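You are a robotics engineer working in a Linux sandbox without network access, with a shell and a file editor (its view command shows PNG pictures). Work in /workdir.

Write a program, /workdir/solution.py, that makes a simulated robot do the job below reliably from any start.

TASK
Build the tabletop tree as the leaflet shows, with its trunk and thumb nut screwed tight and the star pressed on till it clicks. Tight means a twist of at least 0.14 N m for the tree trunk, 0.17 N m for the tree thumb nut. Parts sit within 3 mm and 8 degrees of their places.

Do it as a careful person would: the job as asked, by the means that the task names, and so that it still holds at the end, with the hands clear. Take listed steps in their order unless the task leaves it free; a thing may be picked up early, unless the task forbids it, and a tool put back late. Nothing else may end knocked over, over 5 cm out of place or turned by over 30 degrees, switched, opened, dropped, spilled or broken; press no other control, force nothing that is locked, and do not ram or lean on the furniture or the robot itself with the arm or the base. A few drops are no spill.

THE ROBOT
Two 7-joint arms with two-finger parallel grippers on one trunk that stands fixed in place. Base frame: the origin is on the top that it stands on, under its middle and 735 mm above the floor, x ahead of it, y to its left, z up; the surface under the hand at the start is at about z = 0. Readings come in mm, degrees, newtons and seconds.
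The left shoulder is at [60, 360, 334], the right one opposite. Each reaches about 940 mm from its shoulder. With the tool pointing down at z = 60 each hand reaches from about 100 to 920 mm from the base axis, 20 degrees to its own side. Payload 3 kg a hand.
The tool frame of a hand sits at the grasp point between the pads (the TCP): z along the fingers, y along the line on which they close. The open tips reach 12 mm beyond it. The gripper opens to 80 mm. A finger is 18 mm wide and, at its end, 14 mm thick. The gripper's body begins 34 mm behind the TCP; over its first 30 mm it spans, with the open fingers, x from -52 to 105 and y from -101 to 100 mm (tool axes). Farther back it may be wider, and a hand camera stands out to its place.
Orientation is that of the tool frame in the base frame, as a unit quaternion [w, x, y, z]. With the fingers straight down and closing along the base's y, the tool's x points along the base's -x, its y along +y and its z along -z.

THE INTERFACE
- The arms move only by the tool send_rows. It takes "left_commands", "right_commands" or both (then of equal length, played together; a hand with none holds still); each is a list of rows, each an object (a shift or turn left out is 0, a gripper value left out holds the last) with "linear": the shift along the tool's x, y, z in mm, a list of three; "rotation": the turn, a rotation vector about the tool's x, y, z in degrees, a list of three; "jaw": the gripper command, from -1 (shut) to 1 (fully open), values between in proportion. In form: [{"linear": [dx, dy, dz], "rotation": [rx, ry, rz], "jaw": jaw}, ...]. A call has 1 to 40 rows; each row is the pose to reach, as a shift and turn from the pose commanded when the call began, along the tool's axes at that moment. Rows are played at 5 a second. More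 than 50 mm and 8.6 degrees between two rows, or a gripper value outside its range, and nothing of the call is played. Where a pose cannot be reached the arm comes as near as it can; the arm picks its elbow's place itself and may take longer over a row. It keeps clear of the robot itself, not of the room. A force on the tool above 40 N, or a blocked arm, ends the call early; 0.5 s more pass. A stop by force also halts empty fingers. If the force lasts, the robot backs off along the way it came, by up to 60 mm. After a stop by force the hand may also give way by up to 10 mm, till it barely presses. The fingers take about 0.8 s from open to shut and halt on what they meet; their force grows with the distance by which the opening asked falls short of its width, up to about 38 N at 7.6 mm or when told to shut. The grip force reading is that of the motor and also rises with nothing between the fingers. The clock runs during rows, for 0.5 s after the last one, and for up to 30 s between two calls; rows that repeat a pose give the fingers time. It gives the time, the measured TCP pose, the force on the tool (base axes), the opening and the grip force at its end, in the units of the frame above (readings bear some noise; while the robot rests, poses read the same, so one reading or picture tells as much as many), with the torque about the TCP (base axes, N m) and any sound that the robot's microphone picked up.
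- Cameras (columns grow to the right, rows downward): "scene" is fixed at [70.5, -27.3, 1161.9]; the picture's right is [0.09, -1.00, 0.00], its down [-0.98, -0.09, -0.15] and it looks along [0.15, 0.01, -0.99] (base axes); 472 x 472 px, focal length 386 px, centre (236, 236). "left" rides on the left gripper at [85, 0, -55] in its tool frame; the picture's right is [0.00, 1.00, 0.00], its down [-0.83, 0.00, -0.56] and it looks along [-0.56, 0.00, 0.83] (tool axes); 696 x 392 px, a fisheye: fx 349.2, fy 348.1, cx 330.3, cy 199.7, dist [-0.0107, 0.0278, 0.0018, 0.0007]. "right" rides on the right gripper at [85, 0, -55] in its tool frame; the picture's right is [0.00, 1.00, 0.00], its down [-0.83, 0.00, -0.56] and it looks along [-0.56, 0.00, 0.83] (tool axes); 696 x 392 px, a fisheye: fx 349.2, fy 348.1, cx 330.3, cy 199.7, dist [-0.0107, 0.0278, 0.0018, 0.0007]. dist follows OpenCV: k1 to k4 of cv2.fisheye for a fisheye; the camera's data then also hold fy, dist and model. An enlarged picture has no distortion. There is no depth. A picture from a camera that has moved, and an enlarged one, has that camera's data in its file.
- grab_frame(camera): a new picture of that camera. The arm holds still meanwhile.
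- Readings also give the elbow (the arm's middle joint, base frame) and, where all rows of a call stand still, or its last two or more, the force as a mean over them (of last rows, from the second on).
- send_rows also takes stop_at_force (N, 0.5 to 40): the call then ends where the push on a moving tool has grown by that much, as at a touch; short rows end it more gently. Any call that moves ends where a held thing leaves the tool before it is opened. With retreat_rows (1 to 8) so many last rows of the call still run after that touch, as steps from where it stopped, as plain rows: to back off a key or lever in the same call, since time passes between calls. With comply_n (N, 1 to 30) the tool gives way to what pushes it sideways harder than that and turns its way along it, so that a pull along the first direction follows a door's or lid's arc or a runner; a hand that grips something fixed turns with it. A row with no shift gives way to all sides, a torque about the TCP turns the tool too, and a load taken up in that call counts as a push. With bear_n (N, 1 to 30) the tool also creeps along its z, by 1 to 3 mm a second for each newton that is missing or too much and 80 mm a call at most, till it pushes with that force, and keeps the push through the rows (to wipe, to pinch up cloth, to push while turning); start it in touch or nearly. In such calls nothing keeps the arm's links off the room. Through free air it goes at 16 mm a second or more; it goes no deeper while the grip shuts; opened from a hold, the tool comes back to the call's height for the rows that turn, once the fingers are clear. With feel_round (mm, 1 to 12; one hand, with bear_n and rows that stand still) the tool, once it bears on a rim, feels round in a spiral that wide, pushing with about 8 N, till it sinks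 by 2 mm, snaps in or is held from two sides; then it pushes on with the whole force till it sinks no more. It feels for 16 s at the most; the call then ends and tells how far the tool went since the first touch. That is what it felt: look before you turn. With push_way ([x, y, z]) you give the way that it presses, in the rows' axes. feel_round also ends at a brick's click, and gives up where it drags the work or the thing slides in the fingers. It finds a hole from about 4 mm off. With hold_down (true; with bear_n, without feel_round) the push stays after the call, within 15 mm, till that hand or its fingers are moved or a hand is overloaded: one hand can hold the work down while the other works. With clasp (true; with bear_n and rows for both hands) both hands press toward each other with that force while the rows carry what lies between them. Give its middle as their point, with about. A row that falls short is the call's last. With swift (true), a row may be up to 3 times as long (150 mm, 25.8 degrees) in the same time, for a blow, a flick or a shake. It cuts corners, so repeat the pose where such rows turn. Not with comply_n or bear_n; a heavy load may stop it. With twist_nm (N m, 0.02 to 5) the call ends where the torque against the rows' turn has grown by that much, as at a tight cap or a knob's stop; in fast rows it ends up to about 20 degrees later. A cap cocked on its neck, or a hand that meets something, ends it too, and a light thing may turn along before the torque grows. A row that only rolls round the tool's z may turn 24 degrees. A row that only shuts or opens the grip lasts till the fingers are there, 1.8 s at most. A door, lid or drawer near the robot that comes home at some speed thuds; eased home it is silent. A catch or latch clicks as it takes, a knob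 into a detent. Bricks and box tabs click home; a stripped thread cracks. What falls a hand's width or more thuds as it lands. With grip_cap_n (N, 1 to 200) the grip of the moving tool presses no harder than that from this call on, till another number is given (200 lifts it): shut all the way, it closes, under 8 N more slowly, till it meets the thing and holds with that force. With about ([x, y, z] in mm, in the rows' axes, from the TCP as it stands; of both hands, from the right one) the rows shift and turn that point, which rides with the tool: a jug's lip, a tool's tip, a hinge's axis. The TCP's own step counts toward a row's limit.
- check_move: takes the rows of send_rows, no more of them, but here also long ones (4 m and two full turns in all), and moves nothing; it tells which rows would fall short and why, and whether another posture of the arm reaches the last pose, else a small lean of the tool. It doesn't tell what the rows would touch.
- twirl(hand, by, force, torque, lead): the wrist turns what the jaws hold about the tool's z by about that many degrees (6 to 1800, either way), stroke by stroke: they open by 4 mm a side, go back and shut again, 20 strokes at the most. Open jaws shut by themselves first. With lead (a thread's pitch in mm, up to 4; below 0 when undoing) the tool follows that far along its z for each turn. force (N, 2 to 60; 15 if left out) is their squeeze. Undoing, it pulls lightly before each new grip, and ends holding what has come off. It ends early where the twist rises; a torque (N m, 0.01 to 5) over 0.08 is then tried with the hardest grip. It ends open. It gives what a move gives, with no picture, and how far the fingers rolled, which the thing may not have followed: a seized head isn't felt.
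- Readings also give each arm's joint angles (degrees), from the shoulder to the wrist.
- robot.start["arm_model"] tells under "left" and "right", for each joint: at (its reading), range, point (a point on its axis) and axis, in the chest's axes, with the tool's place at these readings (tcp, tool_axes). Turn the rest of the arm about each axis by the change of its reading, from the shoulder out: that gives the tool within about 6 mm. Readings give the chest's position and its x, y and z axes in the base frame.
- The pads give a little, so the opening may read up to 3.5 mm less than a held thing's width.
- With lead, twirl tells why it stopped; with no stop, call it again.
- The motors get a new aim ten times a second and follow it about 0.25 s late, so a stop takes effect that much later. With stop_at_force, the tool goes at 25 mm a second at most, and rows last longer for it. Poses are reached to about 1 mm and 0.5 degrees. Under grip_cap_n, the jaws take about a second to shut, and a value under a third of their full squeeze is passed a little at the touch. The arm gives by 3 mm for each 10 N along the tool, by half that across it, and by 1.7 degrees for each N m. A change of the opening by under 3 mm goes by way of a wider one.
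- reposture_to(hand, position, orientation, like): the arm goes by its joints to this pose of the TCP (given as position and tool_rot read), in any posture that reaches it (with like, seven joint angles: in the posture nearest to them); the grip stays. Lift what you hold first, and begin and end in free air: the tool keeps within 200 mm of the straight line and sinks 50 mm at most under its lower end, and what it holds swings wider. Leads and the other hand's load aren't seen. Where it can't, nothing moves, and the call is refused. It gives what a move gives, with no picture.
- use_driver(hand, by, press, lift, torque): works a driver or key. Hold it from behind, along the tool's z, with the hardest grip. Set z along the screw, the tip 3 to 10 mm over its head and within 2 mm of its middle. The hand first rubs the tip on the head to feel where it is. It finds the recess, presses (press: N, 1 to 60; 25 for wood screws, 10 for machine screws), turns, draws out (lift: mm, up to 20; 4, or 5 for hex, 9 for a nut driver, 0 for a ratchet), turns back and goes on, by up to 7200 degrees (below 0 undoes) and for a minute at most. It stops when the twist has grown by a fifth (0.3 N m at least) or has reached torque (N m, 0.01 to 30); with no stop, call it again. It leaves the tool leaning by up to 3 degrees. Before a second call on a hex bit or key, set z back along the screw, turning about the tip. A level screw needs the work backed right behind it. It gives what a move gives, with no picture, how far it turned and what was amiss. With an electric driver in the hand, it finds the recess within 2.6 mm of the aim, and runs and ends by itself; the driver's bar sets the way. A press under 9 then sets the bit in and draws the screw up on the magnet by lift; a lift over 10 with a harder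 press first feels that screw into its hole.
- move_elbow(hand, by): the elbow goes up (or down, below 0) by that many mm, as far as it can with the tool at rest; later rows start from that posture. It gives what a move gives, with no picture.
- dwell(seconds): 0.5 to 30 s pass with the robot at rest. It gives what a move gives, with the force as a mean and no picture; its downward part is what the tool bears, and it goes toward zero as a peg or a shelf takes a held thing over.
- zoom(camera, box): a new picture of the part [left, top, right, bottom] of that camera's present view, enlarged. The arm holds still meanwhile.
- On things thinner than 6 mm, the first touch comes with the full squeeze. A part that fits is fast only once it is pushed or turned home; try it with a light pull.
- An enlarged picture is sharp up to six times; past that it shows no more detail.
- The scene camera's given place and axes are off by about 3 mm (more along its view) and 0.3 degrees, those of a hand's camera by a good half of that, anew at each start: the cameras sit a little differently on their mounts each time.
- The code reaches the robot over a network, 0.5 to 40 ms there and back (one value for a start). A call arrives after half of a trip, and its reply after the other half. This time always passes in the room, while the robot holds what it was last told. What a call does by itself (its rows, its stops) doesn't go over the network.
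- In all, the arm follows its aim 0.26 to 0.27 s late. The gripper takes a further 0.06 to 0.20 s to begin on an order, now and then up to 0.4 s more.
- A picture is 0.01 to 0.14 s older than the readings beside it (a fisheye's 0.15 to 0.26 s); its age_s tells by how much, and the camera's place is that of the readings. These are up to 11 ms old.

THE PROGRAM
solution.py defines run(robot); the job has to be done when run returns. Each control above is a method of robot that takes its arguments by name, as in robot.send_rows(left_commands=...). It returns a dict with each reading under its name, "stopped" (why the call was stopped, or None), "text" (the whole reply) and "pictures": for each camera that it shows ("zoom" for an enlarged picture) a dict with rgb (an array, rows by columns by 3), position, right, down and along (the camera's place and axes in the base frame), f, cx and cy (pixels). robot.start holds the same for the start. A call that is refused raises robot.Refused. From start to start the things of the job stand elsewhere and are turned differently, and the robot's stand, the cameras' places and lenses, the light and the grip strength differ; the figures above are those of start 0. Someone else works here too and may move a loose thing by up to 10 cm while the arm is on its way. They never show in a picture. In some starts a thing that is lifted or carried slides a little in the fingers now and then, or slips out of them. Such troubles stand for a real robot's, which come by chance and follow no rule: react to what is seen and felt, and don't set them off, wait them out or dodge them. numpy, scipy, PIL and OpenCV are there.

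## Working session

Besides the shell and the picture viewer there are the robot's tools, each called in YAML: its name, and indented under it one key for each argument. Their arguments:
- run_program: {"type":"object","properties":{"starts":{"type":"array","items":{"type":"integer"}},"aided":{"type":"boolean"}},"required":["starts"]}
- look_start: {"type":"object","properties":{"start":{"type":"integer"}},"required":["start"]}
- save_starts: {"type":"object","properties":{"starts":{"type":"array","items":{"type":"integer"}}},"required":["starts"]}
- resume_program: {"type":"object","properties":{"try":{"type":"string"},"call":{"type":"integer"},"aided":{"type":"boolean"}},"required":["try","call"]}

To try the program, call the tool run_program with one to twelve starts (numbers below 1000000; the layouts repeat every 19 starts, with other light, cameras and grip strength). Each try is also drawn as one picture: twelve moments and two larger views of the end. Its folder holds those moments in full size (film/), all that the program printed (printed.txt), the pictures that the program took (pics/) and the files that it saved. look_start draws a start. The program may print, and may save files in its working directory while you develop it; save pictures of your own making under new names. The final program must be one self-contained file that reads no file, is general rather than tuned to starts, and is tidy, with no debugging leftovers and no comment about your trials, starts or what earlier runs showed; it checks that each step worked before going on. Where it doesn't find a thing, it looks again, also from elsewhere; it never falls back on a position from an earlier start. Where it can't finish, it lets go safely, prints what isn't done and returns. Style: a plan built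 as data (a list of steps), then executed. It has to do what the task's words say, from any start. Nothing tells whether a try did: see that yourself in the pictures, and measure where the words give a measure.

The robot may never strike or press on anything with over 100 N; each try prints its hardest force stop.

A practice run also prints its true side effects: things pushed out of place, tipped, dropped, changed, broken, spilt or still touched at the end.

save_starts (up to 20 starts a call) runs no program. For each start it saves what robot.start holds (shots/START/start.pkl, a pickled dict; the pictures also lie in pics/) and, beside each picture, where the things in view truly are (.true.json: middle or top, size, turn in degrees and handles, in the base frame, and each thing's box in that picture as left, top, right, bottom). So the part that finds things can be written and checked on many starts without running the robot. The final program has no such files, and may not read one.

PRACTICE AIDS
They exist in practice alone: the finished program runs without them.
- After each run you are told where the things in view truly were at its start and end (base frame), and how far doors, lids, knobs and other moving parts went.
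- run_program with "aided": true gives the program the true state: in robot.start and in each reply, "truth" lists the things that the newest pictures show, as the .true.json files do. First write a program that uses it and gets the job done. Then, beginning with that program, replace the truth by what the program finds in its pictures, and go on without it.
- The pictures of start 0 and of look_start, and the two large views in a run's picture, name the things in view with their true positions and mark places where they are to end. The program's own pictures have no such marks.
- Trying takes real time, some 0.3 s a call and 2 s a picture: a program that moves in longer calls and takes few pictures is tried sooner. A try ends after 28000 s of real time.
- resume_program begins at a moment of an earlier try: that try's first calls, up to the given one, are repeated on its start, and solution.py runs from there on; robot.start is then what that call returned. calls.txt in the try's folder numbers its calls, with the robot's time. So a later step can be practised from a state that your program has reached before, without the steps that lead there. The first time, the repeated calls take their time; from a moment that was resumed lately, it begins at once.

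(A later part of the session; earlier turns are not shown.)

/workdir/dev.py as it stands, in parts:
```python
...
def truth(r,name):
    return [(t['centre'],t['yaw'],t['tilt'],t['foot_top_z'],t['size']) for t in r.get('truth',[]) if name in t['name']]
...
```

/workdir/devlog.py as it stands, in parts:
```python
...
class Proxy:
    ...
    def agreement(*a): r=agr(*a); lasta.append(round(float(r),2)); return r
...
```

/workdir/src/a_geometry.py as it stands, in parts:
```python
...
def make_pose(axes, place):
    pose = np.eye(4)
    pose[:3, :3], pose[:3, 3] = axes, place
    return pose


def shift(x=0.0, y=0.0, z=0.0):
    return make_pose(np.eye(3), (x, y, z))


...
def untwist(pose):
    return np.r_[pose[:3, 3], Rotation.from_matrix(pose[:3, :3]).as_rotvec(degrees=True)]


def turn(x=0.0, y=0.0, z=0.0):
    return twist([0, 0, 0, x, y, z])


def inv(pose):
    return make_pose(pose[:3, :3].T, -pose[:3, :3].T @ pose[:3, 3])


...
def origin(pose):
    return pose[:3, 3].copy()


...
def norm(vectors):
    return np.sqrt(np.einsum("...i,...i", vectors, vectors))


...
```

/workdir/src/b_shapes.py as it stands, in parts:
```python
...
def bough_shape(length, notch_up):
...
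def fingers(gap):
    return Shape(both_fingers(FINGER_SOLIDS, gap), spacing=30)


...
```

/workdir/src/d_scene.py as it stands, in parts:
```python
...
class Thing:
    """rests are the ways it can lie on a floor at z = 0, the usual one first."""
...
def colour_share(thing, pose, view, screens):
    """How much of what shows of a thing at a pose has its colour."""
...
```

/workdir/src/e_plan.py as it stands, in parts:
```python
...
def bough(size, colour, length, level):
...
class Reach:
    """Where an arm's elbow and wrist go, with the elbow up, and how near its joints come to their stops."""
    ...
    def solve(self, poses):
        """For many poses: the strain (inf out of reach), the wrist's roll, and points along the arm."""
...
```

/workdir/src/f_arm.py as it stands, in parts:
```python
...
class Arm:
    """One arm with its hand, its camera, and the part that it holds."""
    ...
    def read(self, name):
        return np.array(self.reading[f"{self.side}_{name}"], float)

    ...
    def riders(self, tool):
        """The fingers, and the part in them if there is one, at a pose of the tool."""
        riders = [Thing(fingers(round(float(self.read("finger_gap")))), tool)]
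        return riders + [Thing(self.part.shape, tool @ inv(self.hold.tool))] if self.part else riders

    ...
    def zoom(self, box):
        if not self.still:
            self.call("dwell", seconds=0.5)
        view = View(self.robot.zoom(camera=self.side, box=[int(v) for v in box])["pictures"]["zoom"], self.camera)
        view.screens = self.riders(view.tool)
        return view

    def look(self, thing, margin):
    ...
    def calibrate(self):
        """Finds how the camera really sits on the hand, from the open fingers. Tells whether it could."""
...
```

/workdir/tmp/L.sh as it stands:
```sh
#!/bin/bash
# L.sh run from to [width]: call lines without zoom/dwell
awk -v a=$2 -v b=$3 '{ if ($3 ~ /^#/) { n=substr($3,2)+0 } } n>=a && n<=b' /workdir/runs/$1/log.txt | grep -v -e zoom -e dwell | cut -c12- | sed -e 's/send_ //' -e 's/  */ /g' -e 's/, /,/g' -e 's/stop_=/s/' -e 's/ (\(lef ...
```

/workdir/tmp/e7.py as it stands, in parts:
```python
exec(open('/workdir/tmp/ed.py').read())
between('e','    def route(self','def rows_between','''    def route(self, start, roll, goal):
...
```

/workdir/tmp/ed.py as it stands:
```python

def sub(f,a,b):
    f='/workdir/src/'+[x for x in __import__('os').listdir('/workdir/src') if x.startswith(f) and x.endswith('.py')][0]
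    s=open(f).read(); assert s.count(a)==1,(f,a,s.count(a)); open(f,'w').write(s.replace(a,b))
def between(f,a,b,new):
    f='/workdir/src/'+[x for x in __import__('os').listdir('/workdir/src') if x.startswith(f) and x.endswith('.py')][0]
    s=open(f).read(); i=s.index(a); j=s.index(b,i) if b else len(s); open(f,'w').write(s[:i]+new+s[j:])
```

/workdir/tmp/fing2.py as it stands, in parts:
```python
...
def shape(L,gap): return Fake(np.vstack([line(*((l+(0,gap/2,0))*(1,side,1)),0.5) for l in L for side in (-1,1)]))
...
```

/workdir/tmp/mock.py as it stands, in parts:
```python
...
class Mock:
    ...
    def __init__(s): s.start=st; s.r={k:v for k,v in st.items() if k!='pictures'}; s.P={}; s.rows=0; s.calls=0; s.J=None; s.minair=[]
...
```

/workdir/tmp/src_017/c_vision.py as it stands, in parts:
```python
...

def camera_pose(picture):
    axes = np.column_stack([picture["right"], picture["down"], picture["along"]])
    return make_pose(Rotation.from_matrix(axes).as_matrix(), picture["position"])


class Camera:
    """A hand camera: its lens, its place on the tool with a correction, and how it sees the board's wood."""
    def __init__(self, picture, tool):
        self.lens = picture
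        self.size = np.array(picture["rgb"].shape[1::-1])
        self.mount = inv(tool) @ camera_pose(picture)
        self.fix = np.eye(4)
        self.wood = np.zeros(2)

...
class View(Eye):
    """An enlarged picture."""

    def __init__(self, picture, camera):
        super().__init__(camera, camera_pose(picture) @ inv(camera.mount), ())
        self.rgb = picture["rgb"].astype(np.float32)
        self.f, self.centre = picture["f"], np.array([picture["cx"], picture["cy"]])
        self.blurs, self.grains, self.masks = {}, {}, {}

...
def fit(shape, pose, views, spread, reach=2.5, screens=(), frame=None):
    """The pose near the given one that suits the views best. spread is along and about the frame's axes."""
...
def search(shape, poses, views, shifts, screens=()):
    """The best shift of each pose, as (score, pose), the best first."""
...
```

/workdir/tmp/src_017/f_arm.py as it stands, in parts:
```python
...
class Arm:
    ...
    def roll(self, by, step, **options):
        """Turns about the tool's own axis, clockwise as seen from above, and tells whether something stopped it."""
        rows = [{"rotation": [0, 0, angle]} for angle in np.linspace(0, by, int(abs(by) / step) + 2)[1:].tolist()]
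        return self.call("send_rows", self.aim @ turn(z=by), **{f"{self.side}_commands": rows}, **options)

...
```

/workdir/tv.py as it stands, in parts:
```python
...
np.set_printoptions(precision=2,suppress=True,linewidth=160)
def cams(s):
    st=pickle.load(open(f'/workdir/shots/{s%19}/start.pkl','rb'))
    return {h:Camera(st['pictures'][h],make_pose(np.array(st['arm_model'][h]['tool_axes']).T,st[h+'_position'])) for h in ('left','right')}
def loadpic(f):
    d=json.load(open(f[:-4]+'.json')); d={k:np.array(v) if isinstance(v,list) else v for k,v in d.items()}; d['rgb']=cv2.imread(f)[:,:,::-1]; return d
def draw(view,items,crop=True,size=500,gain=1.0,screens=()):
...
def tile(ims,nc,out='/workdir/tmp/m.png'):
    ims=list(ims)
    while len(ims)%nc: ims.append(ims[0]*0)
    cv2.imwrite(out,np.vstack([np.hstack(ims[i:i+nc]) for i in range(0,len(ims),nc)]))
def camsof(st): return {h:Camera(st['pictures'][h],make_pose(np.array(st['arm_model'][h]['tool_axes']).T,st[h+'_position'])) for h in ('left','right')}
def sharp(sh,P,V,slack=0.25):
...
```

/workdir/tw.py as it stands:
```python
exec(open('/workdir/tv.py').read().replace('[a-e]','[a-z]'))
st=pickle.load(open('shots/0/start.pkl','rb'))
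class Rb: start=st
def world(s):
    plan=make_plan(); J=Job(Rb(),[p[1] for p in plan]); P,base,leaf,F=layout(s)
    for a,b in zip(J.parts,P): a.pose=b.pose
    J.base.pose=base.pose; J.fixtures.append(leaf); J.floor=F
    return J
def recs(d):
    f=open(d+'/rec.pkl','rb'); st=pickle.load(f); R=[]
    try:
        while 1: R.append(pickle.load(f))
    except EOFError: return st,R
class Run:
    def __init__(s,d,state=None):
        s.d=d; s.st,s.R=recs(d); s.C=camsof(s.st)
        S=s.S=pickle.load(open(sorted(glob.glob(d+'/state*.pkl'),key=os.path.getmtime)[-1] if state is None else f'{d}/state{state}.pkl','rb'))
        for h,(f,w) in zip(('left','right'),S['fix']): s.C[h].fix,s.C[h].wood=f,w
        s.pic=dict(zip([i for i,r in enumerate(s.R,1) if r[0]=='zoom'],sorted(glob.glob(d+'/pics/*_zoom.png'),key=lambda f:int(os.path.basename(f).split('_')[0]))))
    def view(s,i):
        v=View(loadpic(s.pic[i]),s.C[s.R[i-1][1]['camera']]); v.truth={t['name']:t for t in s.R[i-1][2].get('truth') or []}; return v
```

```bash
cd /workdir && tmp/L.sh 019_start2 746 790 260; grep -A3 '#75[3-9] ' runs/019_start2/log.txt | grep -o 'q\[.*' | cut -c1-330 | sort -u | head; echo; tmp/L.sh 019_start2 407 436 130
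```

```text
 #746 r n1 p[379.0,45.8,202.3] F[-0.4,0.1,-0.1] Tz0.00 gap23.6 j-106 
 #747 r n5 p[379.6,105.7,206.2] F[0.0,-0.4,-0.1] Tz-0.03 gap23.6 j-102 
 #750 r n10 p[380.3,-16.8,204.0] F[0.4,0.6,-0.2] Tz-0.03 gap23.6 j-113 
find_on_rod [cpu 2.2] True short pale bough [415.3 48. 156.4] y-0.2 err [0.3 2. 0.4] yaw -0.2 tilt 0.2/0 miss [ 1.9 0.7 -0.6 0.2 0. -0.2] like [0.79,0.79]
carry_out [cpu 28.0] True
STEP 10 bead (after call 752)
improve [cpu 0.6] bead: take right c4.2 hold[ 3.9 0. 16.6 0. 36. 0. ] w24 at[241.1 146.3 9. ] short0 / put None
 #753 r n1 p[380.4,-16.7,204.2] F[0.3,-0.2,0.2] Tz-0.04 gap80.1 j-113 
 #754 r n13 p[225.6,111.8,95.1] F[0.0,-0.1,0.4] Tz0.03 gap80.1 j-35 
 #757 r n3 p[236.4,150.9,97.4] F[-0.4,0.4,0.2] Tz0.00 gap80.1 j-39 right hand out of reach,approached as far as the arm can: row 2 (row 2: the arm would meet the other arm; short by 17.0 mm and 0.0 degrees)
sight TROUBLE the right hand fell short
take TROUBLE the right hand fell short
PRINT bead: the right hand fell short
 #758 r n2 p[236.3,150.7,98.6] F[0.5,-0.2,-0.1] Tz0.02 gap80.1 j-39 right hand out of reach,approached as far as the arm can: row 1 (row 1: the arm would meet the other arm; short by 38.0 mm and 0.0 degrees)
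look_for TROUBLE the right hand fell short
PRINT bead: the right hand fell short
carry_out [cpu 2.4] False
 #759 r n2 p[236.3,150.6,98.4] F[-0.7,-1.0,0.4] Tz0.00 gap80.1 j-39 right hand out of reach,approached as far as the arm can: row 1 (row 1: the arm would meet the other arm; short by 38.0 mm and 0.0 degrees)
PRINT Not done: bead,shortest dark bough,shortest pale bough,thumb nut,star
END cpu 231 rss 323
q[122, -64, 58, -39] right hand out of reach, approached as far as the arm can: row 1 (row 1: the arm would meet the other arm; short by 38.0 mm and 0.0 degrees)
q[122, -64, 58, -39] right hand out of reach, approached as far as the arm can: row 2 (row 2: the arm would meet the other arm; short by 17.0 mm and 0.0 degrees)
q[130, -65, 55, -35] 
q[148, -22, 28, -113] 

 #407 r n2 p[355.4,61.2,181.0] F[-0.6,0.1,-0.1] Tz-0.04 gap32.6 j-31 
 #408 r n6 p[353.8,61.1,399.4] F[-0.1,0.2,0.5] Tz0.00 gap32.6 j-48 
 #409 repos r n0 p[329.7,-400.1,700.8] F[-0.6,0.1,-0.2] Tz0.00 gap32.6 j-5 
 #410 l n1 p[330.3,399.6,699.9] F[0.5,-0.2,0.1] Tz0.00 gap79.7 j-5 
 #411 l n16 p[584.6,354.9,91.6] F[1.1,-0.3,0.0] Tz-0.01 gap79.7 j-4 
 #414 l n6 p[584.7,260.2,93.2] F[-0.6,-0.2,1.5] Tz0.00 gap79.7 j11 
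sight [cpu 1.7] long dark bough [611.7 334.4 22.3] y38.0 err [ 0.7 -0.6 0.3] yaw 0.0 tilt 0.0/0 like [0.82,0.83,0.83]
 #417 l n5 p[590.2,316.3,68.4] F[0.3,0.1,0.4] Tz0.01 gap49.1 j2 
 #418 l n7 s4 p[591.4,318.5,47.0] F[-0.3,0.7,0.7] Tz0.02 gap49.1 j1 
 #419 l n9 s3 p[591.8,318.3,30.1] F[-0.4,0.8,0.1] Tz0.00 gap49.1 j1 
 #420 l n1 p[591.6,318.4,29.8] F[0.5,0.0,1.0] Tz0.00 gap13.5 j1 
 #421 l n3 p[591.8,318.3,47.9] F[-0.5,-1.0,-0.2] Tz-0.03 gap13.5 j1 
take [cpu 2.7] long dark bough
 #422 l n20 p[441.2,269.8,72.7] F[-1.0,-0.5,0.1] Tz-0.02 gap13.5 j-109 
 #423 l n10 s4 p[440.7,272.1,33.9] F[-0.2,-0.4,0.3] Tz0.00 gap13.5 j-115 
 #424 l n14 s2.5 p[440.8,271.9,29.5] F[0.3,-0.7,0.1] Tz0.00 gap13.5 j-116 ST 8: FORCE
 #425 l n1 p[440.7,272.9,29.5] F[0.4,0.4,1.5] Tz-0.02 gap27.6 j-116 
 #426 l n2 p[442.0,270.6,74.7] F[-0.8,-0.3,1.2] Tz0.03 gap27.6 j-108 
improve [cpu 0.4] long dark bough: take left c2.6 hold[-59.4 0. 17. 0. -10. 0. ] w14 at[440. 245. 9.] short0 / put None
 #427 l n1 p[442.0,270.6,74.5] F[-0.1,0.8,-0.3] Tz0.01 gap80.0 j-108 
 #428 l n5 p[480.7,305.3,94.5] F[0.3,-0.3,0.5] Tz0.01 gap80.0 j-107 
 #431 l n3 p[421.7,304.5,94.5] F[-0.9,-0.1,-0.4] Tz0.00 gap80.0 j-111 
sight TROUBLE the long dark bough is not where it was
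take TROUBLE the long dark bough is not where it was
PRINT long dark bough: the long dark bough is not where it was
 #434 l n14 p[541.6,230.4,432.4] F[-0.5,0.3,-0.5] Tz0.00 gap80.0 j14 
```

```bash
cd /workdir && cat src/d_scene.py; cat > tmp/t4.py <<'E'
exec(open('/workdir/tw.py').read())
R=Run('runs/019_start2',5)
for i in (752,753,754,757):
    r=R.R[i-1][2]; print(i,r.get('right_elbow'),r.get('right_joint angles'),r.get('left_elbow'))
ims=[]
for i in (430,433):
    v=R.view(i); print(v.truth['long dark bough']); ims.append(draw(v,[(bough_shape(155,True),shift(440,245,9)@turn(z=90))],crop=False))
tile(ims,2)
E
python3 tmp/t4.py
```

```text
# ---------------------------------------------------------------- the table and what is on it

BOARD_TOP, CLUTTER_TOP = 9, 80
FOUND = 0.5  # the agreement from which a thing counts as seen


@dataclass(eq=False)
class Thing:
    """rests are the ways it can lie on a floor at z = 0, the usual one first."""
    shape: Shape
    pose: np.ndarray = None
    name: str = ""
    colour: str = "wood"
    rests: list = field(default_factory=list)

    @property
    def middle(self):
        return apply(self.pose, self.shape.middle)

    def hides(self, points, eye, margin):
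        back = inv(self.pose)
        return self.shape.hides(apply(back, points), apply(back, eye), margin)

    def overlaps(self, others, depth):
        """Whether the thing and one of the others reach into each other by more than depth."""
        for other in others:
            apart = norm(self.middle - other.middle)
            if apart < 13:
                return True
            if apart < self.shape.radius + other.shape.radius:
                for a, b in ((self, other), (other, self)):
                    points = apply(inv(a.pose), apply(b.pose, b.shape.skin))
                    if any(((points @ p[:, :3].T + p[:, 3]).max(1) < -depth).any() for p in a.shape.planes):
                        return True
        return False


def resting(shape, *turns):
    """Poses that set a shape, turned in these ways, on z = 0 with its middle over the origin."""
    poses = [way @ shift(*-shape.middle) for way in turns]
    return [shift(z=-apply(pose, shape.corners)[:, 2].min()) @ pose for pose in poses]


class Floor:
    """The height of the table cell by cell: the mat, the board on it, and unknown things."""
    STEP, CORNER, CELLS = 4, np.array([-40, -800]), (220, 400)

    def __init__(self, views):
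        seen = {colour: self.map(views, colour, z) for colour, z in (("board", BOARD_TOP), ("mat", 0))}
        self.board = self.largest(seen["board"] & ~seen["mat"], 3)
        rim = cv2.convexHull(cv2.findNonZero(self.board.astype(np.uint8)))
        self.board = cv2.fillConvexPoly(np.zeros(self.CELLS, np.uint8), rim, 1) > 0
        table = self.opened(seen["mat"], 7) | self.board
        clutter = self.opened(~table, 15)
        self.heights = np.where(clutter, CLUTTER_TOP, self.board * BOARD_TOP)
        self.low, self.high = (pick(self.points(0)[table], 0)[:2] for pick in (np.min, np.max))

    def points(self, z):
        cells = np.moveaxis(np.indices(self.CELLS), 0, -1) * self.STEP + self.CORNER
        return np.dstack([cells, np.zeros(self.CELLS) + z])

    def map(self, views, colour, z):
        return np.any([view.matches(colour, self.points(z)) for view in views], 0)

    @staticmethod
    def opened(mask, size):
        disc = cv2.getStructuringElement(cv2.MORPH_ELLIPSE, (size, size))
        return cv2.morphologyEx(mask.astype(np.uint8), cv2.MORPH_OPEN, disc) > 0

    def largest(self, mask, size):
        _, labels, stats, _ = cv2.connectedComponentsWithStats(self.opened(mask, size).astype(np.uint8))
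        return labels == 1 + np.argmax(np.r_[stats[1:, cv2.CC_STAT_AREA], 0])

    def at(self, points):
        cells = np.round((np.asarray(points)[..., :2] - self.CORNER) / self.STEP).astype(int)
        return self.heights[tuple(np.moveaxis(np.clip(cells, 0, np.array(self.CELLS) - 1), -1, 0))]


def patches(view, colour, floor, known):
    """The patches of a colour that no known thing explains, as points a little above the table."""
    mask = Floor.opened(view.mask(colour)[::2, ::2], 3)
    eye = origin(view.pose)
    rays = np.c_[(2 * np.c_[columns, rows] - view.centre) / view.f, np.ones(len(rows))] @ view.pose[:3, :3].T
    points = eye + rays * (BOARD_TOP + 14 - eye[2]) / np.minimum(rays[:, 2:], -0.1)
    keep = view.shows(apply(inv(view.pose), points))
    for thing in [*known, *view.screens]:
        keep[keep] = ~thing.hides(points[keep], eye, 4)
    mask[rows, columns] = keep
    labels = cv2.connectedComponents(cv2.dilate(mask.astype(np.uint8), np.ones((7, 7))))[1][rows, columns] * keep
    found = [points[labels == label] for label in np.unique(labels[keep])]
    return [patch for patch in found
            if 4 * len(patch) > 150 * view.scale(patch[0]) ** 2 and floor.at(patch.mean(0)) < CLUTTER_TOP]


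def strip(patch):
    """The middle, heading and length of the fullest straight strip in a patch."""
    yaws = np.radians(np.arange(0, 180, 4))
    across = (patch[:, :2] - patch[:, :2].mean(0)) @ [-np.sin(yaws), np.cos(yaws)]
    offsets = np.arange(-60, 61, 6)
    counts = (abs(across[::len(patch) // 300 + 1, :, None] - offsets) < 9).sum(0)
    way, offset = np.unravel_index(counts.argmax(), counts.shape)
    inside = abs(across[:, way] - offsets[offset]) < 22
    middle, size, yaw = cv2.minAreaRect(patch[inside, :2].astype(np.float32))
    return np.array(middle), yaw + 90 * (size[1] > size[0]), max(size)


def guesses(thing, rest, views, floor, marks):
    """Rough poses for a thing in one of its rests, as (score, pose, view). marks are its colour's patches."""
    def standing(place, yaws):
        return [shift(*place[:2], floor.at(place) % CLUTTER_TOP) @ turn(z=yaw) @ rest for yaw in yaws]

    yaws = range(0, 360, 12) if 1 < lean(rest) < 179 or thing.shape is STAR else [0]
    if thing.colour == "wood":
        for place in grid(450, 720, 0, step=90) + (400, 0, 20):
            near = [view for view in views if view.shows(apply(inv(view.pose), place))]
            for view in sorted(near, key=lambda v: norm(origin(v.pose) - place))[:2]:
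                yield from ((*peak, view) for peak in peaks(thing.shape, standing(place, yaws), view, floor))
    for view, patch in marks:
        place = patch.mean(0)
        if thing.colour in ("dark", "pale"):
            place, yaw, length = strip(patch)
            if abs(length - np.ptp(thing.shape.corners[:, 0])) > 25:
                continue
            yaws = [yaw + side + off for side in (0, 180)[:1 + (abs(rest[2, 1]) > 0.5)] for off in (-4, -2, 0, 2, 4)]
        reach = 24 if thing.shape is STAR else 14
        yield *search(thing.shape, standing(place, yaws), [view], grid(reach, reach, 0))[0], view


def peaks(shape, poses, view, floor):
    """The good places for a shape within a tile of the table."""
    shifts = grid(48, 48, 0, step=1.6)
    free = floor.at(origin(poses[0]) + shifts) < CLUTTER_TOP
    if not free.any():
        return
    scores = np.array([sweep(shape, pose, view, shifts) for pose in poses]) * free
    for _ in range(3):
        way, spot = np.unravel_index(scores.argmax(), scores.shape)
        yield scores[way, spot], shift(*shifts[spot]) @ poses[way]
        scores[:, norm(shifts - shifts[spot]) < 18] = 0


def colour_share(thing, pose, view, screens):
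    """How much of what shows of a thing at a pose has its colour."""
    eye = origin(view.pose)
    points = apply(pose, thing.shape.skin[::len(thing.shape.skin) // 150 + 1])
    points = points[Thing(thing.shape, pose).hides(points, eye, -1.5) & view.shows(apply(inv(view.pose), points))]
    for other in [*view.screens, *screens]:
        points = points[~other.hides(points, eye, 1)]
    near = 0.42 * view.matches("green", points) * (thing.colour in ("dark", "pale"))
    return np.maximum(view.matches(thing.colour, points), near).sum() / (len(points) + 1)


def likeness(thing, pose, views, screens):
    """How well a thing at a pose explains the worst of the views, by its edges and its colour."""
    return min(agreement(thing.shape, pose, [view], screens) * min(1, colour_share(thing, pose, view, screens) / 0.55)
               for view in views)


def levelled(thing, pose, eye, floor):
    """The nearest pose in which a thing rests level on the table, as seen along the same line of sight."""
    rest = max(thing.rests, key=lambda rest: rest[2, :3] @ pose[2, :3])
    ray = apply(pose, thing.shape.middle) - eye
    height = floor.at(eye + ray) % CLUTTER_TOP
    place = eye + ray * (height + apply(rest, thing.shape.middle)[2] - eye[2]) / ray[2]
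    return shift(*place[:2], height) @ turn(z=heading(pose @ inv(rest))) @ rest


def settle(thing, pose, views, floor, screens):
    """Fits a thing on the table, level unless a slant suits the views clearly better. Gives a score too."""
    level = levelled(thing, pose, origin(views[0].pose), floor)
    level = fit(thing.shape, level, views, (4, 4, 0.3, 0.05, 0.05, 3), 3, screens)
    options = [(likeness(thing, level, views, screens), level)]
    if len(thing.rests) > 1 and (options[0][0] < 0.85 or len(views) > 1):
        for start in (level, pose):
            slanted = fit(thing.shape, start, views, (4, 4, 4, 6, 6, 3), 4, screens)
            options.append((likeness(thing, slanted, views, screens) - 0.05, slanted))
    return max(options, key=lambda option: option[0])


def find(things, views, floor, known, usual=True):
    """Gives a pose to those things that the views show, in their usual rests or in the others."""
    marks = {colour: [(view, patch) for view in views if colour != "wood" for patch in patches(view, colour, floor, known)]
             for colour in {thing.colour for thing in things}}
    finds = []
    for thing in {thing.shape: thing for thing in things}.values():
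        for rest in thing.rests[:1] if usual else thing.rests[1:]:
            rough = sorted(guesses(thing, rest, views, floor, marks[thing.colour]), key=lambda guess: -guess[0])
            tried = []
            for score, pose, view in rough:
                found = Thing(thing.shape, pose)
                if score < max(0.2, 0.6 * rough[0][0]) or len(tried) > 3 + 2 * sum(t.shape is thing.shape for t in things):
                    break
                if sum(norm(found.middle - place) < 15 for place in tried) < 2 and not found.overlaps(known, 6):
                    tried.append(found.middle)
                    score, found.pose = settle(thing, pose, [view], floor, known)
                    finds.append((score * min(1, view.share(thing.shape, found.pose, known) / 0.8), found))
    taken = list(known)
    for score, found in sorted(finds, key=lambda item: -item[0]):
        wanted = [thing for thing in things if thing.shape is found.shape and thing.pose is None]
        if wanted and score > FOUND and not found.overlaps(taken, 3):
            wanted[0].pose = found.pose
            taken.append(wanted[0])


def find_leaflet(views, floor):
    """The leaflet's pose, from its lower edge: the near side of the largest patch of paper."""
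    paper = floor.largest(floor.map(views, "paper", BOARD_TOP) & floor.board, 3)
    points = floor.points(BOARD_TOP)[paper]
    if len(points) < 500:
        return None
    edge = points[points[:, 0] < points[:, 0].min() + 30]
    start = shift(edge[:, 0].min(), (edge[:, 1].min() + edge[:, 1].max()) / 2, BOARD_TOP)
    return search(LEAFLET, [start @ turn(z=yaw) for yaw in range(-12, 13, 2)], views, grid(16, 24, 0, step=2))[0][1]


def wood_tint(views):
    """The tint of the board, which is the commonest warm one."""
    tints = np.vstack([np.dstack(tint(view.blurred(1.1)[::8, ::8])).reshape(-1, 2) for view in views])
    warm = tints[(tints[:, 0] > 0.03) & (tints[:, 0] - tints[:, 1] > 0.22)]
    middle = np.median(warm, 0)
    for reach in (0.12, 0.08, 0.05, 0.05):
        middle = warm[norm(warm - middle) < reach].mean(0)
    return middle


752 None None None
753 [91.5, -314.8, 655.3] [32.7, -4.8, 15.5, 148.4, -21.9, 27.5, -113.0] [-48.0, 364.7, 642.8]
754 [153.7, -185.9, 594.2] [49.7, 23.9, 30.2, 130.0, -64.7, 55.2, -35.4] [-48.0, 364.7, 642.8]
757 [161.7, -167.6, 578.7] [50.8, 28.6, 29.7, 122.2, -63.7, 57.8, -38.9] [-48.0, 364.7, 642.8]
{'name': 'long dark bough', 'centre': [441.0, 247.0, 22.0], 'size': [155.0, 14.0, 26.0], 'yaw': 90.0, 'tilt': 0, 'foot_top_z': [9.0, 35.0]}
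{'name': 'long dark bough', 'centre': [441.0, 247.0, 22.0], 'size': [155.0, 14.0, 26.0], 'yaw': 90.0, 'tilt': 0, 'foot_top_z': [9.0, 35.0]}
```

View /workdir/tmp/m.png

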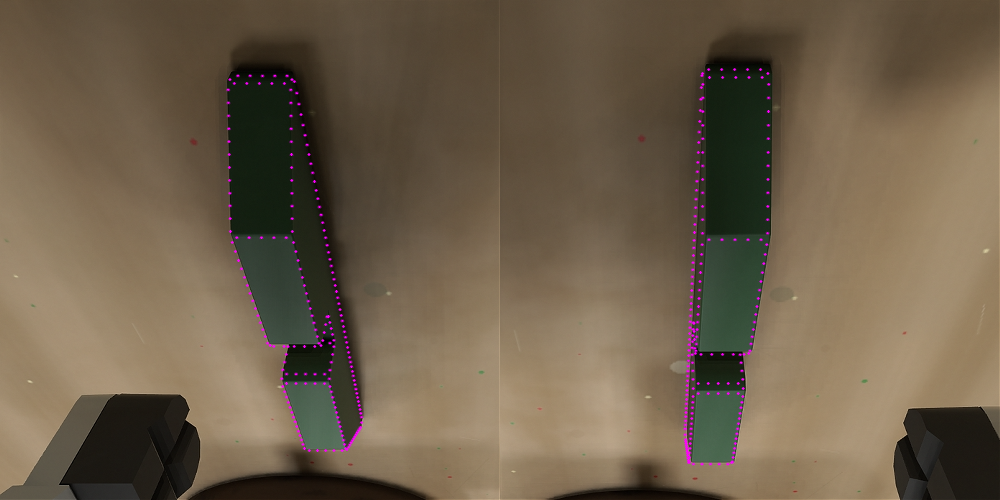

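```bash
cd /workdir && python3 - <<'E'
exec(open('/workdir/tmp/ed.py').read())
sub('c','''    def __init__(self, picture, camera):
        super().__init__(camera, camera_pose(picture) @ inv(camera.mount), ())
''','''    def __init__(self, picture, camera, tool, screens=()):
        super().__init__(camera, tool, screens)
''')
sub('c','''def camera_pose(picture):
    axes = np.column_stack([picture["right"], picture["down"], picture["along"]])
    return make_pose(Rotation.from_matrix(axes).as_matrix(), picture["position"])


''','')
sub('c','''        self.lens = picture
        self.size = np.array(picture["rgb"].shape[1::-1])
        self.mount = inv(tool) @ camera_pose(picture)
''','''        axes = Rotation.from_matrix(np.column_stack([picture["right"], picture["down"], picture["along"]]))
        self.lens = picture
        self.size = np.array(picture["rgb"].shape[1::-1])
        self.mount = inv(tool) @ make_pose(axes.as_matrix(), picture["position"])
''')
sub('f','''        view = View(self.robot.zoom(camera=self.side, box=[int(v) for v in box])["pictures"]["zoom"], self.camera)
        view.screens = self.riders(view.tool)
        return view
''','''        picture = self.robot.zoom(camera=self.side, box=[int(v) for v in box])["pictures"]["zoom"]
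        return View(picture, self.camera, self.pose, self.riders(self.pose))
''')
s=open('tv.py').read()
s=s.replace("def cams(s):","""def camera_pose(picture):
    axes = np.column_stack([picture["right"], picture["down"], picture["along"]])
    return make_pose(Rotation.from_matrix(axes).as_matrix(), picture["position"])
def rd(r,h): return make_pose(Rotation.from_quat(np.roll(np.array(r[h+'_tool_rot'],float),-1)).as_matrix(),r[h+'_position'])
def cams(s):""",1)
s=s.replace("def camsof(st): return {h:Camera(st['pictures'][h],make_pose(np.array(st['arm_model'][h]['tool_axes']).T,st[h+'_position'])) for h in ('left','right')}","def camsof(st): return {h:Camera(st['pictures'][h],rd(st,h)) for h in ('left','right')}")
open('tv.py','w').write(s)
s=open('tw.py').read()
s=s.replace("v=View(loadpic(s.pic[i]),s.C[s.R[i-1][1]['camera']]);","h=s.R[i-1][1]['camera']; r=next(x[2] for x in s.R[i-1::-1] if h+'_position' in x[2]); T=rd(r,h); v=View(loadpic(s.pic[i]),s.C[h],T,[Thing(fingers(round(r[h+'_finger_gap'])),T)]);")
s+='''    def recal(s):
        for h in s.C:
            ids=[i for i in s.pic if s.R[i-1][1]['camera']==h and s.R[i-1][1]['box'][1]==262][:2]
            a=Arm.__new__(Arm); a.camera=s.C[h]; it=iter(ids); a.zoom=lambda box:s.view(next(it)); a.calibrate()
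        return s
'''
open('tw.py','w').write(s)
E
grep -n "View(" tmp/mock.py | head; cat > tmp/t4.py <<'E'
exec(open('/workdir/tw.py').read())
R=Run('runs/019_start2',5).recal(); print([untwist(c.fix) for c in R.C.values()])
b=bough('long','dark',155,0); P=shift(441,247,9)@turn(z=90)
V=[R.view(i) for i in (430,433)]
P=fit(b.shape,P,V,(2,2,1,.1,.1,2)); print(origin(P))
for v in V:
    print(agreement(b.shape,P,[v]),colour_share(b,P,v,[]), v.rgb[200,370], v.rgb[400,390], v.rgb[250,350],v.camera.wood)
E
python3 tmp/t4.py
```

```text
[array([ 2.76,  1.  ,  1.57, -0.03, -0.04, -0.09]), array([ 0.58,  1.2 , -3.76, -0.01,  0.  ,  0.03])]
[440.71 247.13   9.38]
0.7566348798267495 0.28629629629629627 [20. 31. 18.] [51. 63. 52.] [19. 30. 16.] [ 0.14 -0.23]
0.8664346339808429 0.959245283018868 [25. 41. 24.] [127. 112.  88.] [24. 39. 23.] [ 0.14 -0.23]
```

```bash
cd /workdir && cat > tmp/t4.py <<'E'
exec(open('/workdir/tw.py').read())
import re
for d in sorted(glob.glob('runs/01[6789]_start*')):
    try: st,R=recs(d)
    except Exception: continue
    for i,(n,k,r) in enumerate(R,1):
        if isinstance(r,dict) and ('would meet' in r['text'] or 'blocked' in str(r['stopped'])):
            h=k.get('hand') or ('left' if 'left_commands' in k else 'right'); o='left' if h=='right' else 'right'
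            T=rd(r,h); re_=Reach(st['arm_model'][h],st['chest position']); b=re_.solve(T[None])[2][0]
            m=re.search(r'would meet[^;]*',r['text'])
            print(d[5:],i,h,origin(T).round(),'z',T[:3,2],'x',T[:3,0],'wrist',b[4].round(),'elb',b[-1].round(),np.round(r[h+'_elbow']),'other',np.round(r[o+'_position']),m.group(0) if m else r['stopped'][:90])
E
python3 tmp/t4.py | cut -c1-330; tmp/L.sh 019_start7 300 999 150 | grep -B6 -A3 blocked | head -40
```

```text
016_start13 139 left [311. 241. 453.] z [-0.37 -0.01 -0.93] x [-0.93  0.    0.37] wrist [311. 271. 676.] elb [-57. 401. 636.] [ 24. 537. 605.] other [ 331. -401.  701.] stopped in row 2 (left hand): the arm was blocked; the commanded pose is now the measured 
016_start13 146 left [319. 260. 490.] z [-0.32  0.   -0.95] x [-0.95 -0.    0.32] wrist [306. 285. 713.] elb [-63. 397. 634.] [ 14. 536. 602.] other [ 331. -401.  701.] stopped in row 4 (left hand): the arm was blocked (forearm on something outside); the comm
016_start13 153 left [325. 281. 522.] z [-0.28  0.   -0.96] x [-0.96 -0.    0.28] wrist [301. 302. 745.] elb [-66. 390. 634.] [  8. 533. 605.] other [ 331. -401.  701.] stopped in row 5 (left hand): the arm was blocked (forearm on something outside); the comm
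016_start13 160 left [327. 285. 524.] z [-0.27 -0.01 -0.96] x [-0.96  0.    0.27] wrist [300. 306. 746.] elb [-67. 388. 634.] [  3. 532. 605.] other [ 331. -401.  701.] stopped in row 5 (left hand): the arm was blocked (forearm on something outside); the comm
018_start16 104 left [ 156. -216.  248.] z [ 0.01 -0.   -1.  ] x [0.81 0.59 0.01] wrist [ 141. -129.  454.] elb [ 83. 219. 627.] [ 93. 220. 628.] other [ 330. -400.  700.] would meet the other arm
018_start16 105 left [ 156. -216.  247.] z [ 0.01 -0.   -1.  ] x [0.81 0.59 0.  ] wrist [ 140. -129.  454.] elb [ 83. 219. 628.] [ 87. 217. 625.] other [ 330. -400.  700.] would meet the other arm
018_start16 106 left [ 156. -216.  247.] z [ 0.01 -0.   -1.  ] x [0.81 0.59 0.  ] wrist [ 140. -129.  454.] elb [ 83. 219. 628.] [ 87. 217. 625.] other [ 330. -400.  700.] would meet the other arm
018_start16 107 left [ 156. -216.  247.] z [ 0.01 -0.   -1.  ] x [0.81 0.59 0.  ] wrist [ 140. -129.  454.] elb [ 83. 219. 628.] [ 87. 217. 625.] other [ 330. -400.  700.] would meet the other arm
019_start0 60 left [ 400. -166.  287.] z [-0.    0.01 -1.  ] x [0.26 0.97 0.01] wrist [353. -94. 495.] elb [150. 220. 615.] [178. 236. 612.] other [ 421. -209.   50.] would meet the other arm
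019_start0 169 left [492. 219. 586.] z [-0.1  -0.47 -0.88] x [-0.69  0.67 -0.28] wrist [424. 327. 771.] elb [ 49. 361. 660.] [ 62. 431. 655.] other [ 330. -400.  700.] stopped (left hand): the arm was blocked; the commanded pose is now the measured one
019_start0 210 left [489. 214. 575.] z [-0.1  -0.46 -0.88] x [-0.69  0.67 -0.27] wrist [423. 321. 762.] elb [ 45. 362. 660.] [ 61. 434. 652.] other [ 330. -400.  700.] stopped in row 2 (left hand): the arm was blocked; the commanded pose is now the measured 
019_start0 215 left [358. 218. 433.] z [-0.4   0.   -0.92] x [-0.92  0.    0.4 ] wrist [365. 247. 656.] elb [ -3. 383. 654.] [ 19. 429. 649.] other [ 330. -400.  700.] stopped in row 6 (left hand): the arm was blocked (forearm on something outside); the comm
019_start18 57 left [ 407. -168.  290.] z [ 0.  0. -1.] x [0.26 0.97 0.  ] wrist [358. -94. 497.] elb [153. 219. 614.] [179. 235. 612.] other [ 422. -208.   50.] would meet the other arm
019_start18 107 left [ 399. -162.  302.] z [ 0. -0. -1.] x [0.26 0.97 0.  ] wrist [350. -88. 509.] elb [146. 228. 620.] [167. 240. 621.] other [ 417. -200.   49.] would meet the other arm
019_start2 757 right [236. 151.  97.] z [ 0.56 -0.16 -0.81] x [ 0.78 -0.21  0.58] wrist [139. 102. 294.] elb [  95. -156.  587.] [ 162. -168.  579.] other [330. 400. 700.] would meet the other arm
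019_start2 758 right [236. 151.  99.] z [ 0.56 -0.16 -0.81] x [ 0.78 -0.21  0.59] wrist [138. 102. 295.] elb [  94. -157.  587.] [ 161. -170.  577.] other [330. 400. 700.] would meet the other arm
019_start2 759 right [236. 151.  98.] z [ 0.56 -0.16 -0.81] x [ 0.78 -0.21  0.59] wrist [138. 102. 295.] elb [  94. -157.  587.] [ 161. -170.  577.] other [330. 400. 700.] would meet the other arm
019_start7 300 left [376. 347. 319.] z [ 0.05 -0.32 -0.95] x [-0.16  0.93 -0.32] wrist [282. 391. 518.] elb [-94. 338. 621.] [-99. 468. 598.] other [ 330. -400.  700.] stopped in row 13 (left hand): the arm was blocked; the commanded pose is now the measured
 #300 l n18 p[376.5,347.1,318.8] F[-0.1,-1.1,-0.2] Tz0.01 gap79.8 j-77 the left forearm leant on something,up to 49 N | stops so far: 1 | ST 13: the a
sight TROUBLE the left arm was stopped: stopped in row 13: the arm was blocked; the commanded pose is now the measured one
take TROUBLE the left arm was stopped: stopped in row 13: the arm was blocked; the commanded pose is now the measured one
PRINT long dark bough: the left arm was stopped: stopped in row 13: the arm was blocked; the commanded pose is now the measured one
 #301 l n13 p[545.5,229.2,434.5] F[-0.3,-0.6,0.5] Tz-0.01 gap79.8 j13 stops so far: 1
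 #305 l n7 p[302.8,231.2,432.8] F[0.0,0.3,0.4] Tz0.01 gap79.8 j19 stops so far: 1
 #309 repos l n0 p[330.2,399.9,699.8] F[0.8,-0.4,-0.1] Tz-0.03 gap79.8 j-5 stops so far: 1
```

```bash
cd /workdir && tmp/L.sh 019_start0 160 216 150 | grep -v -e 'take \[' -e improve | cut -c1-150 | head -40; grep -h 'look_for \[' runs/019_start0/log.txt runs/019_start7/log.txt | cut -c1-60 | uniq | head -5; python3 - <<'E'
import pickle
for s in (0,7):
    S=pickle.load(open(f'/workdir/runs/019_start{s}/state1.pkl','rb')); print(S['floor']['low'],S['floor']['high'],S['base'][:3,3])
E
```

```text
 #160 l n1 p[372.7,-106.8,80.0] F[0.2,-0.2,-0.2] Tz0.00 gap23.4 j-112 
 #161 l n9 p[287.4,-107.9,106.2] F[0.4,-1.0,0.5] Tz-0.01 gap23.4 j-110 
 #164 l n12 p[457.3,-105.9,103.8] F[-0.1,-0.5,-0.3] Tz0.04 gap23.4 j-108 
find_on_rod [cpu 2.3] True longest dark bough [ 372.4 -153.8 76.5] y90.0 err [-0.6 0.2 0.5] yaw 0.0 tilt 0.1/0 miss [ 0.6 -0. 1.2 -0.1 0.1 0. ] like [
carry_out [cpu 12.7] True
STEP 3 longest pale bough (after call 166)
 #167 l n2 p[457.3,-105.2,144.3] F[0.5,-0.7,-0.2] Tz0.00 gap23.4 j-104 
 #168 l n7 p[457.6,-106.4,399.3] F[-0.7,0.4,0.1] Tz-0.02 gap23.4 j-70 
 #169 repos l n0 p[491.7,218.9,585.5] F[0.2,0.3,0.0] Tz0.02 gap23.4 j-30 the left forearm leant on something,up to 50 N | stops so far: 1 | stopped: t
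 #170 r n1 p[330.1,-400.1,699.3] F[-0.8,0.2,0.5] Tz0.00 gap80.1 j-4 the left forearm leant on something,up to 21 N | stops so far: 1
 #171 r n15 p[380.5,-520.0,93.6] F[-0.2,0.7,-0.5] Tz-0.03 gap80.1 j-95 the left forearm leant on something,up to 27 N | stops so far: 1
 #174 r n3 p[432.1,-553.4,94.4] F[0.1,-1.0,-0.2] Tz-0.02 gap80.1 j-92 the left forearm leant on something,up to 30 N | stops so far: 1
sight [cpu 1.7] longest pale bough [ 428.2 -480.4 22.7] y58.1 err [0.2 0.6 0.7] yaw 0.1 tilt 0.0/0 like [0.83,0.83,0.83]
 #177 r n5 p[396.2,-531.3,72.4] F[0.0,-0.1,-0.4] Tz-0.02 gap28.1 j-95 the left forearm leant on something,up to 25 N | stops so far: 1
 #178 r n7 s4 p[396.9,-531.1,44.7] F[0.6,-0.6,1.0] Tz-0.01 gap28.1 j-94 the left forearm leant on something,up to 19 N | stops so far: 1
 #179 r n9 s3 p[397.3,-531.4,26.3] F[0.1,1.2,0.2] Tz-0.02 gap28.1 j-94 the left forearm leant on something,up to 18 N | stops so far: 1
 #180 r n1 p[397.2,-531.3,27.0] F[-0.7,-0.4,1.4] Tz0.02 gap13.6 j-94 the left forearm leant on something,up to 17 N | stops so far: 1
 #181 r n3 p[397.1,-531.0,46.4] F[-1.1,-0.1,0.0] Tz0.02 gap13.6 j-93 the left forearm leant on something,up to 19 N | stops so far: 1
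 #182 r n20 p[398.4,-238.7,215.6] F[0.2,0.0,-0.4] Tz0.00 gap13.6 j-140 the left forearm leant on something,up to 23 N | stops so far: 1
 #185 r n12 p[396.4,-69.6,217.0] F[-0.2,0.3,1.0] Tz-0.01 gap13.6 j-142 the left forearm leant on something,up to 27 N | stops so far: 1
sight_tip [cpu 2.4] base [ 371.4 -153.9 21.4] y0.0 err [-0.6 0.1 -5.6] yaw -56.0 tilt 0.0/0 tyaw -124.0 agr [0.48,0.48] trunk err [-0.6 0.1 -1.1] yaw 
sight_held [cpu 0.2] change [-0.3 0. -0.3 -0. 0.2 -0.1] err [-1.2 -0. 0.5] yaw -0.1 tilt 0.3/0 agr [0.85,0.5]
 #189 r n9 p[430.8,-154.5,244.5] F[0.4,0.2,0.8] Tz0.00 gap13.6 j-143 the left forearm leant on something,up to 31 N | stops so far: 1
 #190 r n2 p[431.1,-154.7,238.4] F[0.2,0.3,-0.2] Tz-0.01 gap13.6 j-144 the left forearm leant on something,up to 23 N | stops so far: 1
 #191 r n10 s3.5 p[430.8,-153.5,231.8] F[0.2,-0.1,-0.6] Tz0.02 gap13.6 j-144 the left forearm leant on something,up to 18 N | stops so far: 1
enter [cpu 3.8] right c0.2 hold[-59.4 0. 17.7 0. -19.8 0.1] w14 at[ 371.4 -153.9 62.4] short0 peck [0. 0. 0.]
 #192 r n27 s8 p[431.0,-153.6,97.2] F[-0.4,0.1,0.0] Tz0.01 gap13.6 j-138 the left forearm leant on something,up to 19 N | stops so far: 1
 #193 r n15 s4 p[431.2,-153.3,81.3] F[-0.6,-0.1,0.6] Tz0.01 gap13.6 j-137 the left forearm leant on something,up to 21 N | stops so far: 1 | ST 15: FO
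 #194 r n2 s4 p[431.2,-153.3,81.2] F[-0.1,0.9,1.2] Tz0.00 gap13.6 j-137 the left forearm leant on something,up to 13 N | stops so far: 1 | ST 2: FORCE
 #195 r n2 s4 p[431.2,-153.3,81.2] F[0.7,-0.6,0.2] Tz-0.04 gap13.6 j-137 the left forearm leant on something,up to 10 N | stops so far: 1 | ST 2: FORC
 #196 r n2 s4 p[431.3,-153.3,81.2] F[-0.5,0.1,1.1] Tz0.01 gap13.6 j-136 the left forearm leant on something,up to 8 N | stops so far: 1 | ST 2: FORCE
 #197 r n2 s4 p[431.3,-153.3,81.2] F[-0.4,0.8,0.7] Tz-0.02 gap13.6 j-136 the left forearm leant on something,up to 8 N | stops so far: 1 | ST 2: FORCE
 #198 r n2 s4 p[431.4,-153.2,81.2] F[0.3,0.9,1.7] Tz-0.03 gap13.6 j-136 the left forearm leant on something,up to 9 N | stops so far: 1 | ST 2: FORCE
 #199 r n1 p[431.4,-153.3,81.1] F[-0.3,-0.8,0.1] Tz0.03 gap23.4 j-136 the left forearm leant on something,up to 9 N | stops so far: 1
 #200 r n5 p[431.1,-132.7,125.2] F[0.3,-0.6,-0.8] Tz0.02 gap23.4 j-137 the left forearm leant on something,up to 12 N | stops so far: 1
 #203 r n2 p[430.5,-174.1,125.0] F[-0.4,-0.7,-0.8] Tz0.00 gap23.4 j-142 the left forearm leant on something,up to 19 N | stops so far: 1
find_on_rod [cpu 2.0] True longest pale bough [ 370.8 -153.3 76.3] y0.2 err [-1.2 0.7 0.3] yaw 0.2 tilt 0.1/0 miss [-0.6 0.6 0.9 -0. 0.1 0.2] like [0.
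carry_out [cpu 13.1] True
STEP 4 bead (after call 205)
 #206 r n2 p[430.5,-173.5,165.3] F[-0.2,0.9,0.6] Tz0.01 gap23.4 j-147 the left forearm leant on something,up to 15 N | stops so far: 1
  99    20 look_for [cpu 19.8] base [ 372. -160.   22.] | tr
 101    20 look_for [cpu 20.3] base [ 422. -110.   22.] | tr
1418   733 look_for [cpu 6.8] base [ 421. -109.   23.] | lon
[ -40. -800.] [748. 536.] [ 371.96427778 -153.2124411    11.89229907]
[ -32. -768.] [744. 588.] [ 419.94375113 -110.58658242   11.91056698]
```

View /workdir/runs/019_start0/film.png

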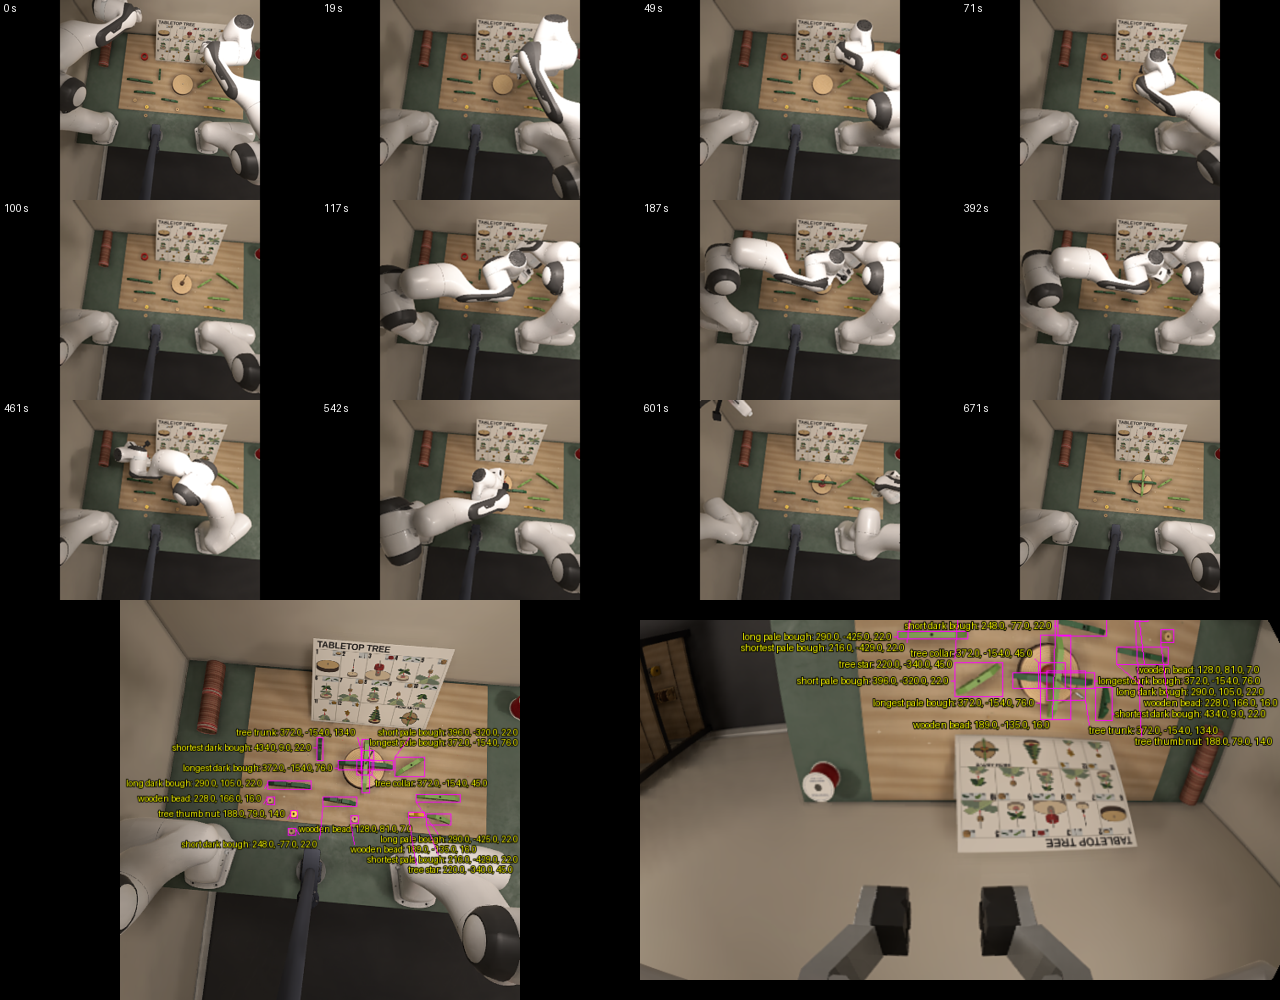

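```bash
cd /workdir && cat > tmp/t4.py <<'E'
exec(open('/workdir/tw.py').read())
def show(d,a,b,h='left'):
    st,R=recs(d); re_=Reach(st['arm_model'][h],st['chest position']); last=None
    for i,(n,k,r) in enumerate(R,1):
        if a<=i<=b and isinstance(r,dict) and (k.get('hand')==h or h+'_commands' in k):
            T=rd(r,h); bb=re_.solve(T[None])[2][0]
            if last is None or norm(origin(T)-last)>30:
                print(i,n[:6],origin(T).round(),'model',bb[-1].round(),'real',np.round(r[h+'_elbow']),np.round(r[h+'_joint angles']).astype(int))
            last=origin(T)
show('runs/019_start7',230,310)
print(); show('runs/019_start0',125,170)
st,R=recs('runs/019_start0'); print({k:np.round(v,2).tolist() for k,v in st['arm_model']['left'].items()})
E
python3 tmp/t4.py | cut -c1-900
```

```text
299 send_r [330. 400. 700.] model [-45. 345. 643.] real [-47. 364. 643.] [ -1 -34  -4  94  -2 120  -5]
300 send_r [376. 347. 319.] model [-94. 338. 621.] real [-99. 468. 598.] [ 22 -48 -28 161  -3  60 -77]
301 send_r [546. 229. 434.] model [169. 335. 641.] real [169. 336. 639.] [ 14   5  -1  94   5 104  13]
305 send_r [303. 231. 433.] model [-55. 404. 637.] real [-56. 388. 638.] [ 17 -37   3 136  10 103  19]
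309 repost [330. 400. 700.] model [-45. 345. 643.] real [-46. 366. 639.] [  0 -34  -4  94  -2 120  -5]

131 send_r [330. 400. 700.] model [-44. 344. 643.] real [-47. 366. 644.] [  0 -34  -4  93  -2 120  -4]
132 send_r [356. 197.  95.] model [133. 332. 651.] real [136. 333. 652.] [  96   -2  -70  163   78   27 -143]
135 send_r [438. 189.  94.] model [181. 323. 635.] real [146. 222. 618.] [  86   21  -65  149   82   47 -142]
138 send_r [376. 193.  72.] model [171. 317. 638.] real [131. 229. 626.] [  92   18  -66  158   90   43 -150]
143 send_r [ 456. -142.  226.] model [169. 237. 616.] real [ 79. 156. 589.] [105  30 -60 117  72  45 -90]
146 send_r [ 287. -141.  220.] model [105. 268. 644.] real [ 33. 235. 634.] [140  15 -73 137  72  24 -82]
150 send_r [ 372. -106.  256.] model [112. 291. 649.] real [ 72. 256. 643.] [137   9 -82 135  58  30 -80]
153 send_r [ 373. -107.   83.] model [178. 188. 585.] real [ 56. 118. 557.] [ 106   37  -49  128  100   37 -112]
161 send_r [ 287. -108.  106.] model [134. 202. 610.] real [ 28. 163. 595.] [ 118   27  -50  136  103   27 -110]
164 send_r [ 457. -106.  104.] model [208. 200. 577.] real [102. 114. 547.] [  94   39  -48  119   91   42 -108]
167 send_r [ 457. -105.  144.] model [193. 219. 597.] real [ 99. 138. 570.] [  97   34  -51  121   84   42 -104]
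168 send_r [ 458. -106.  399.] model [114. 307. 652.] real [ 73. 260. 646.] [138  12 -97 116  44  52 -70]
169 repost [492. 219. 586.] model [ 49. 361. 660.] real [ 62. 431. 655.] [ 50 -22 -35 104  16  92 -30]Traceback (most recent call last):
  File "/workdir/tmp/t4.py", line 12, in <module>
    st,R=recs('runs/019_start0'); print({k:np.round(v,2).tolist() for k,v in st['arm_model']['left'].items()})
                                           ~~~~~~~~^^^^^
    return _wrapfunc(a, 'round', decimals=decimals, out=out)
    return _wrapit(obj, method, *args, **kwds)
    result = getattr(arr, method)(*args, **kwds)
numpy._core._exceptions._UFuncOutputCastingError: Cannot cast ufunc 'multiply' output from dtype('float64') to dtype('bool') with casting rule 'same_kind'
```

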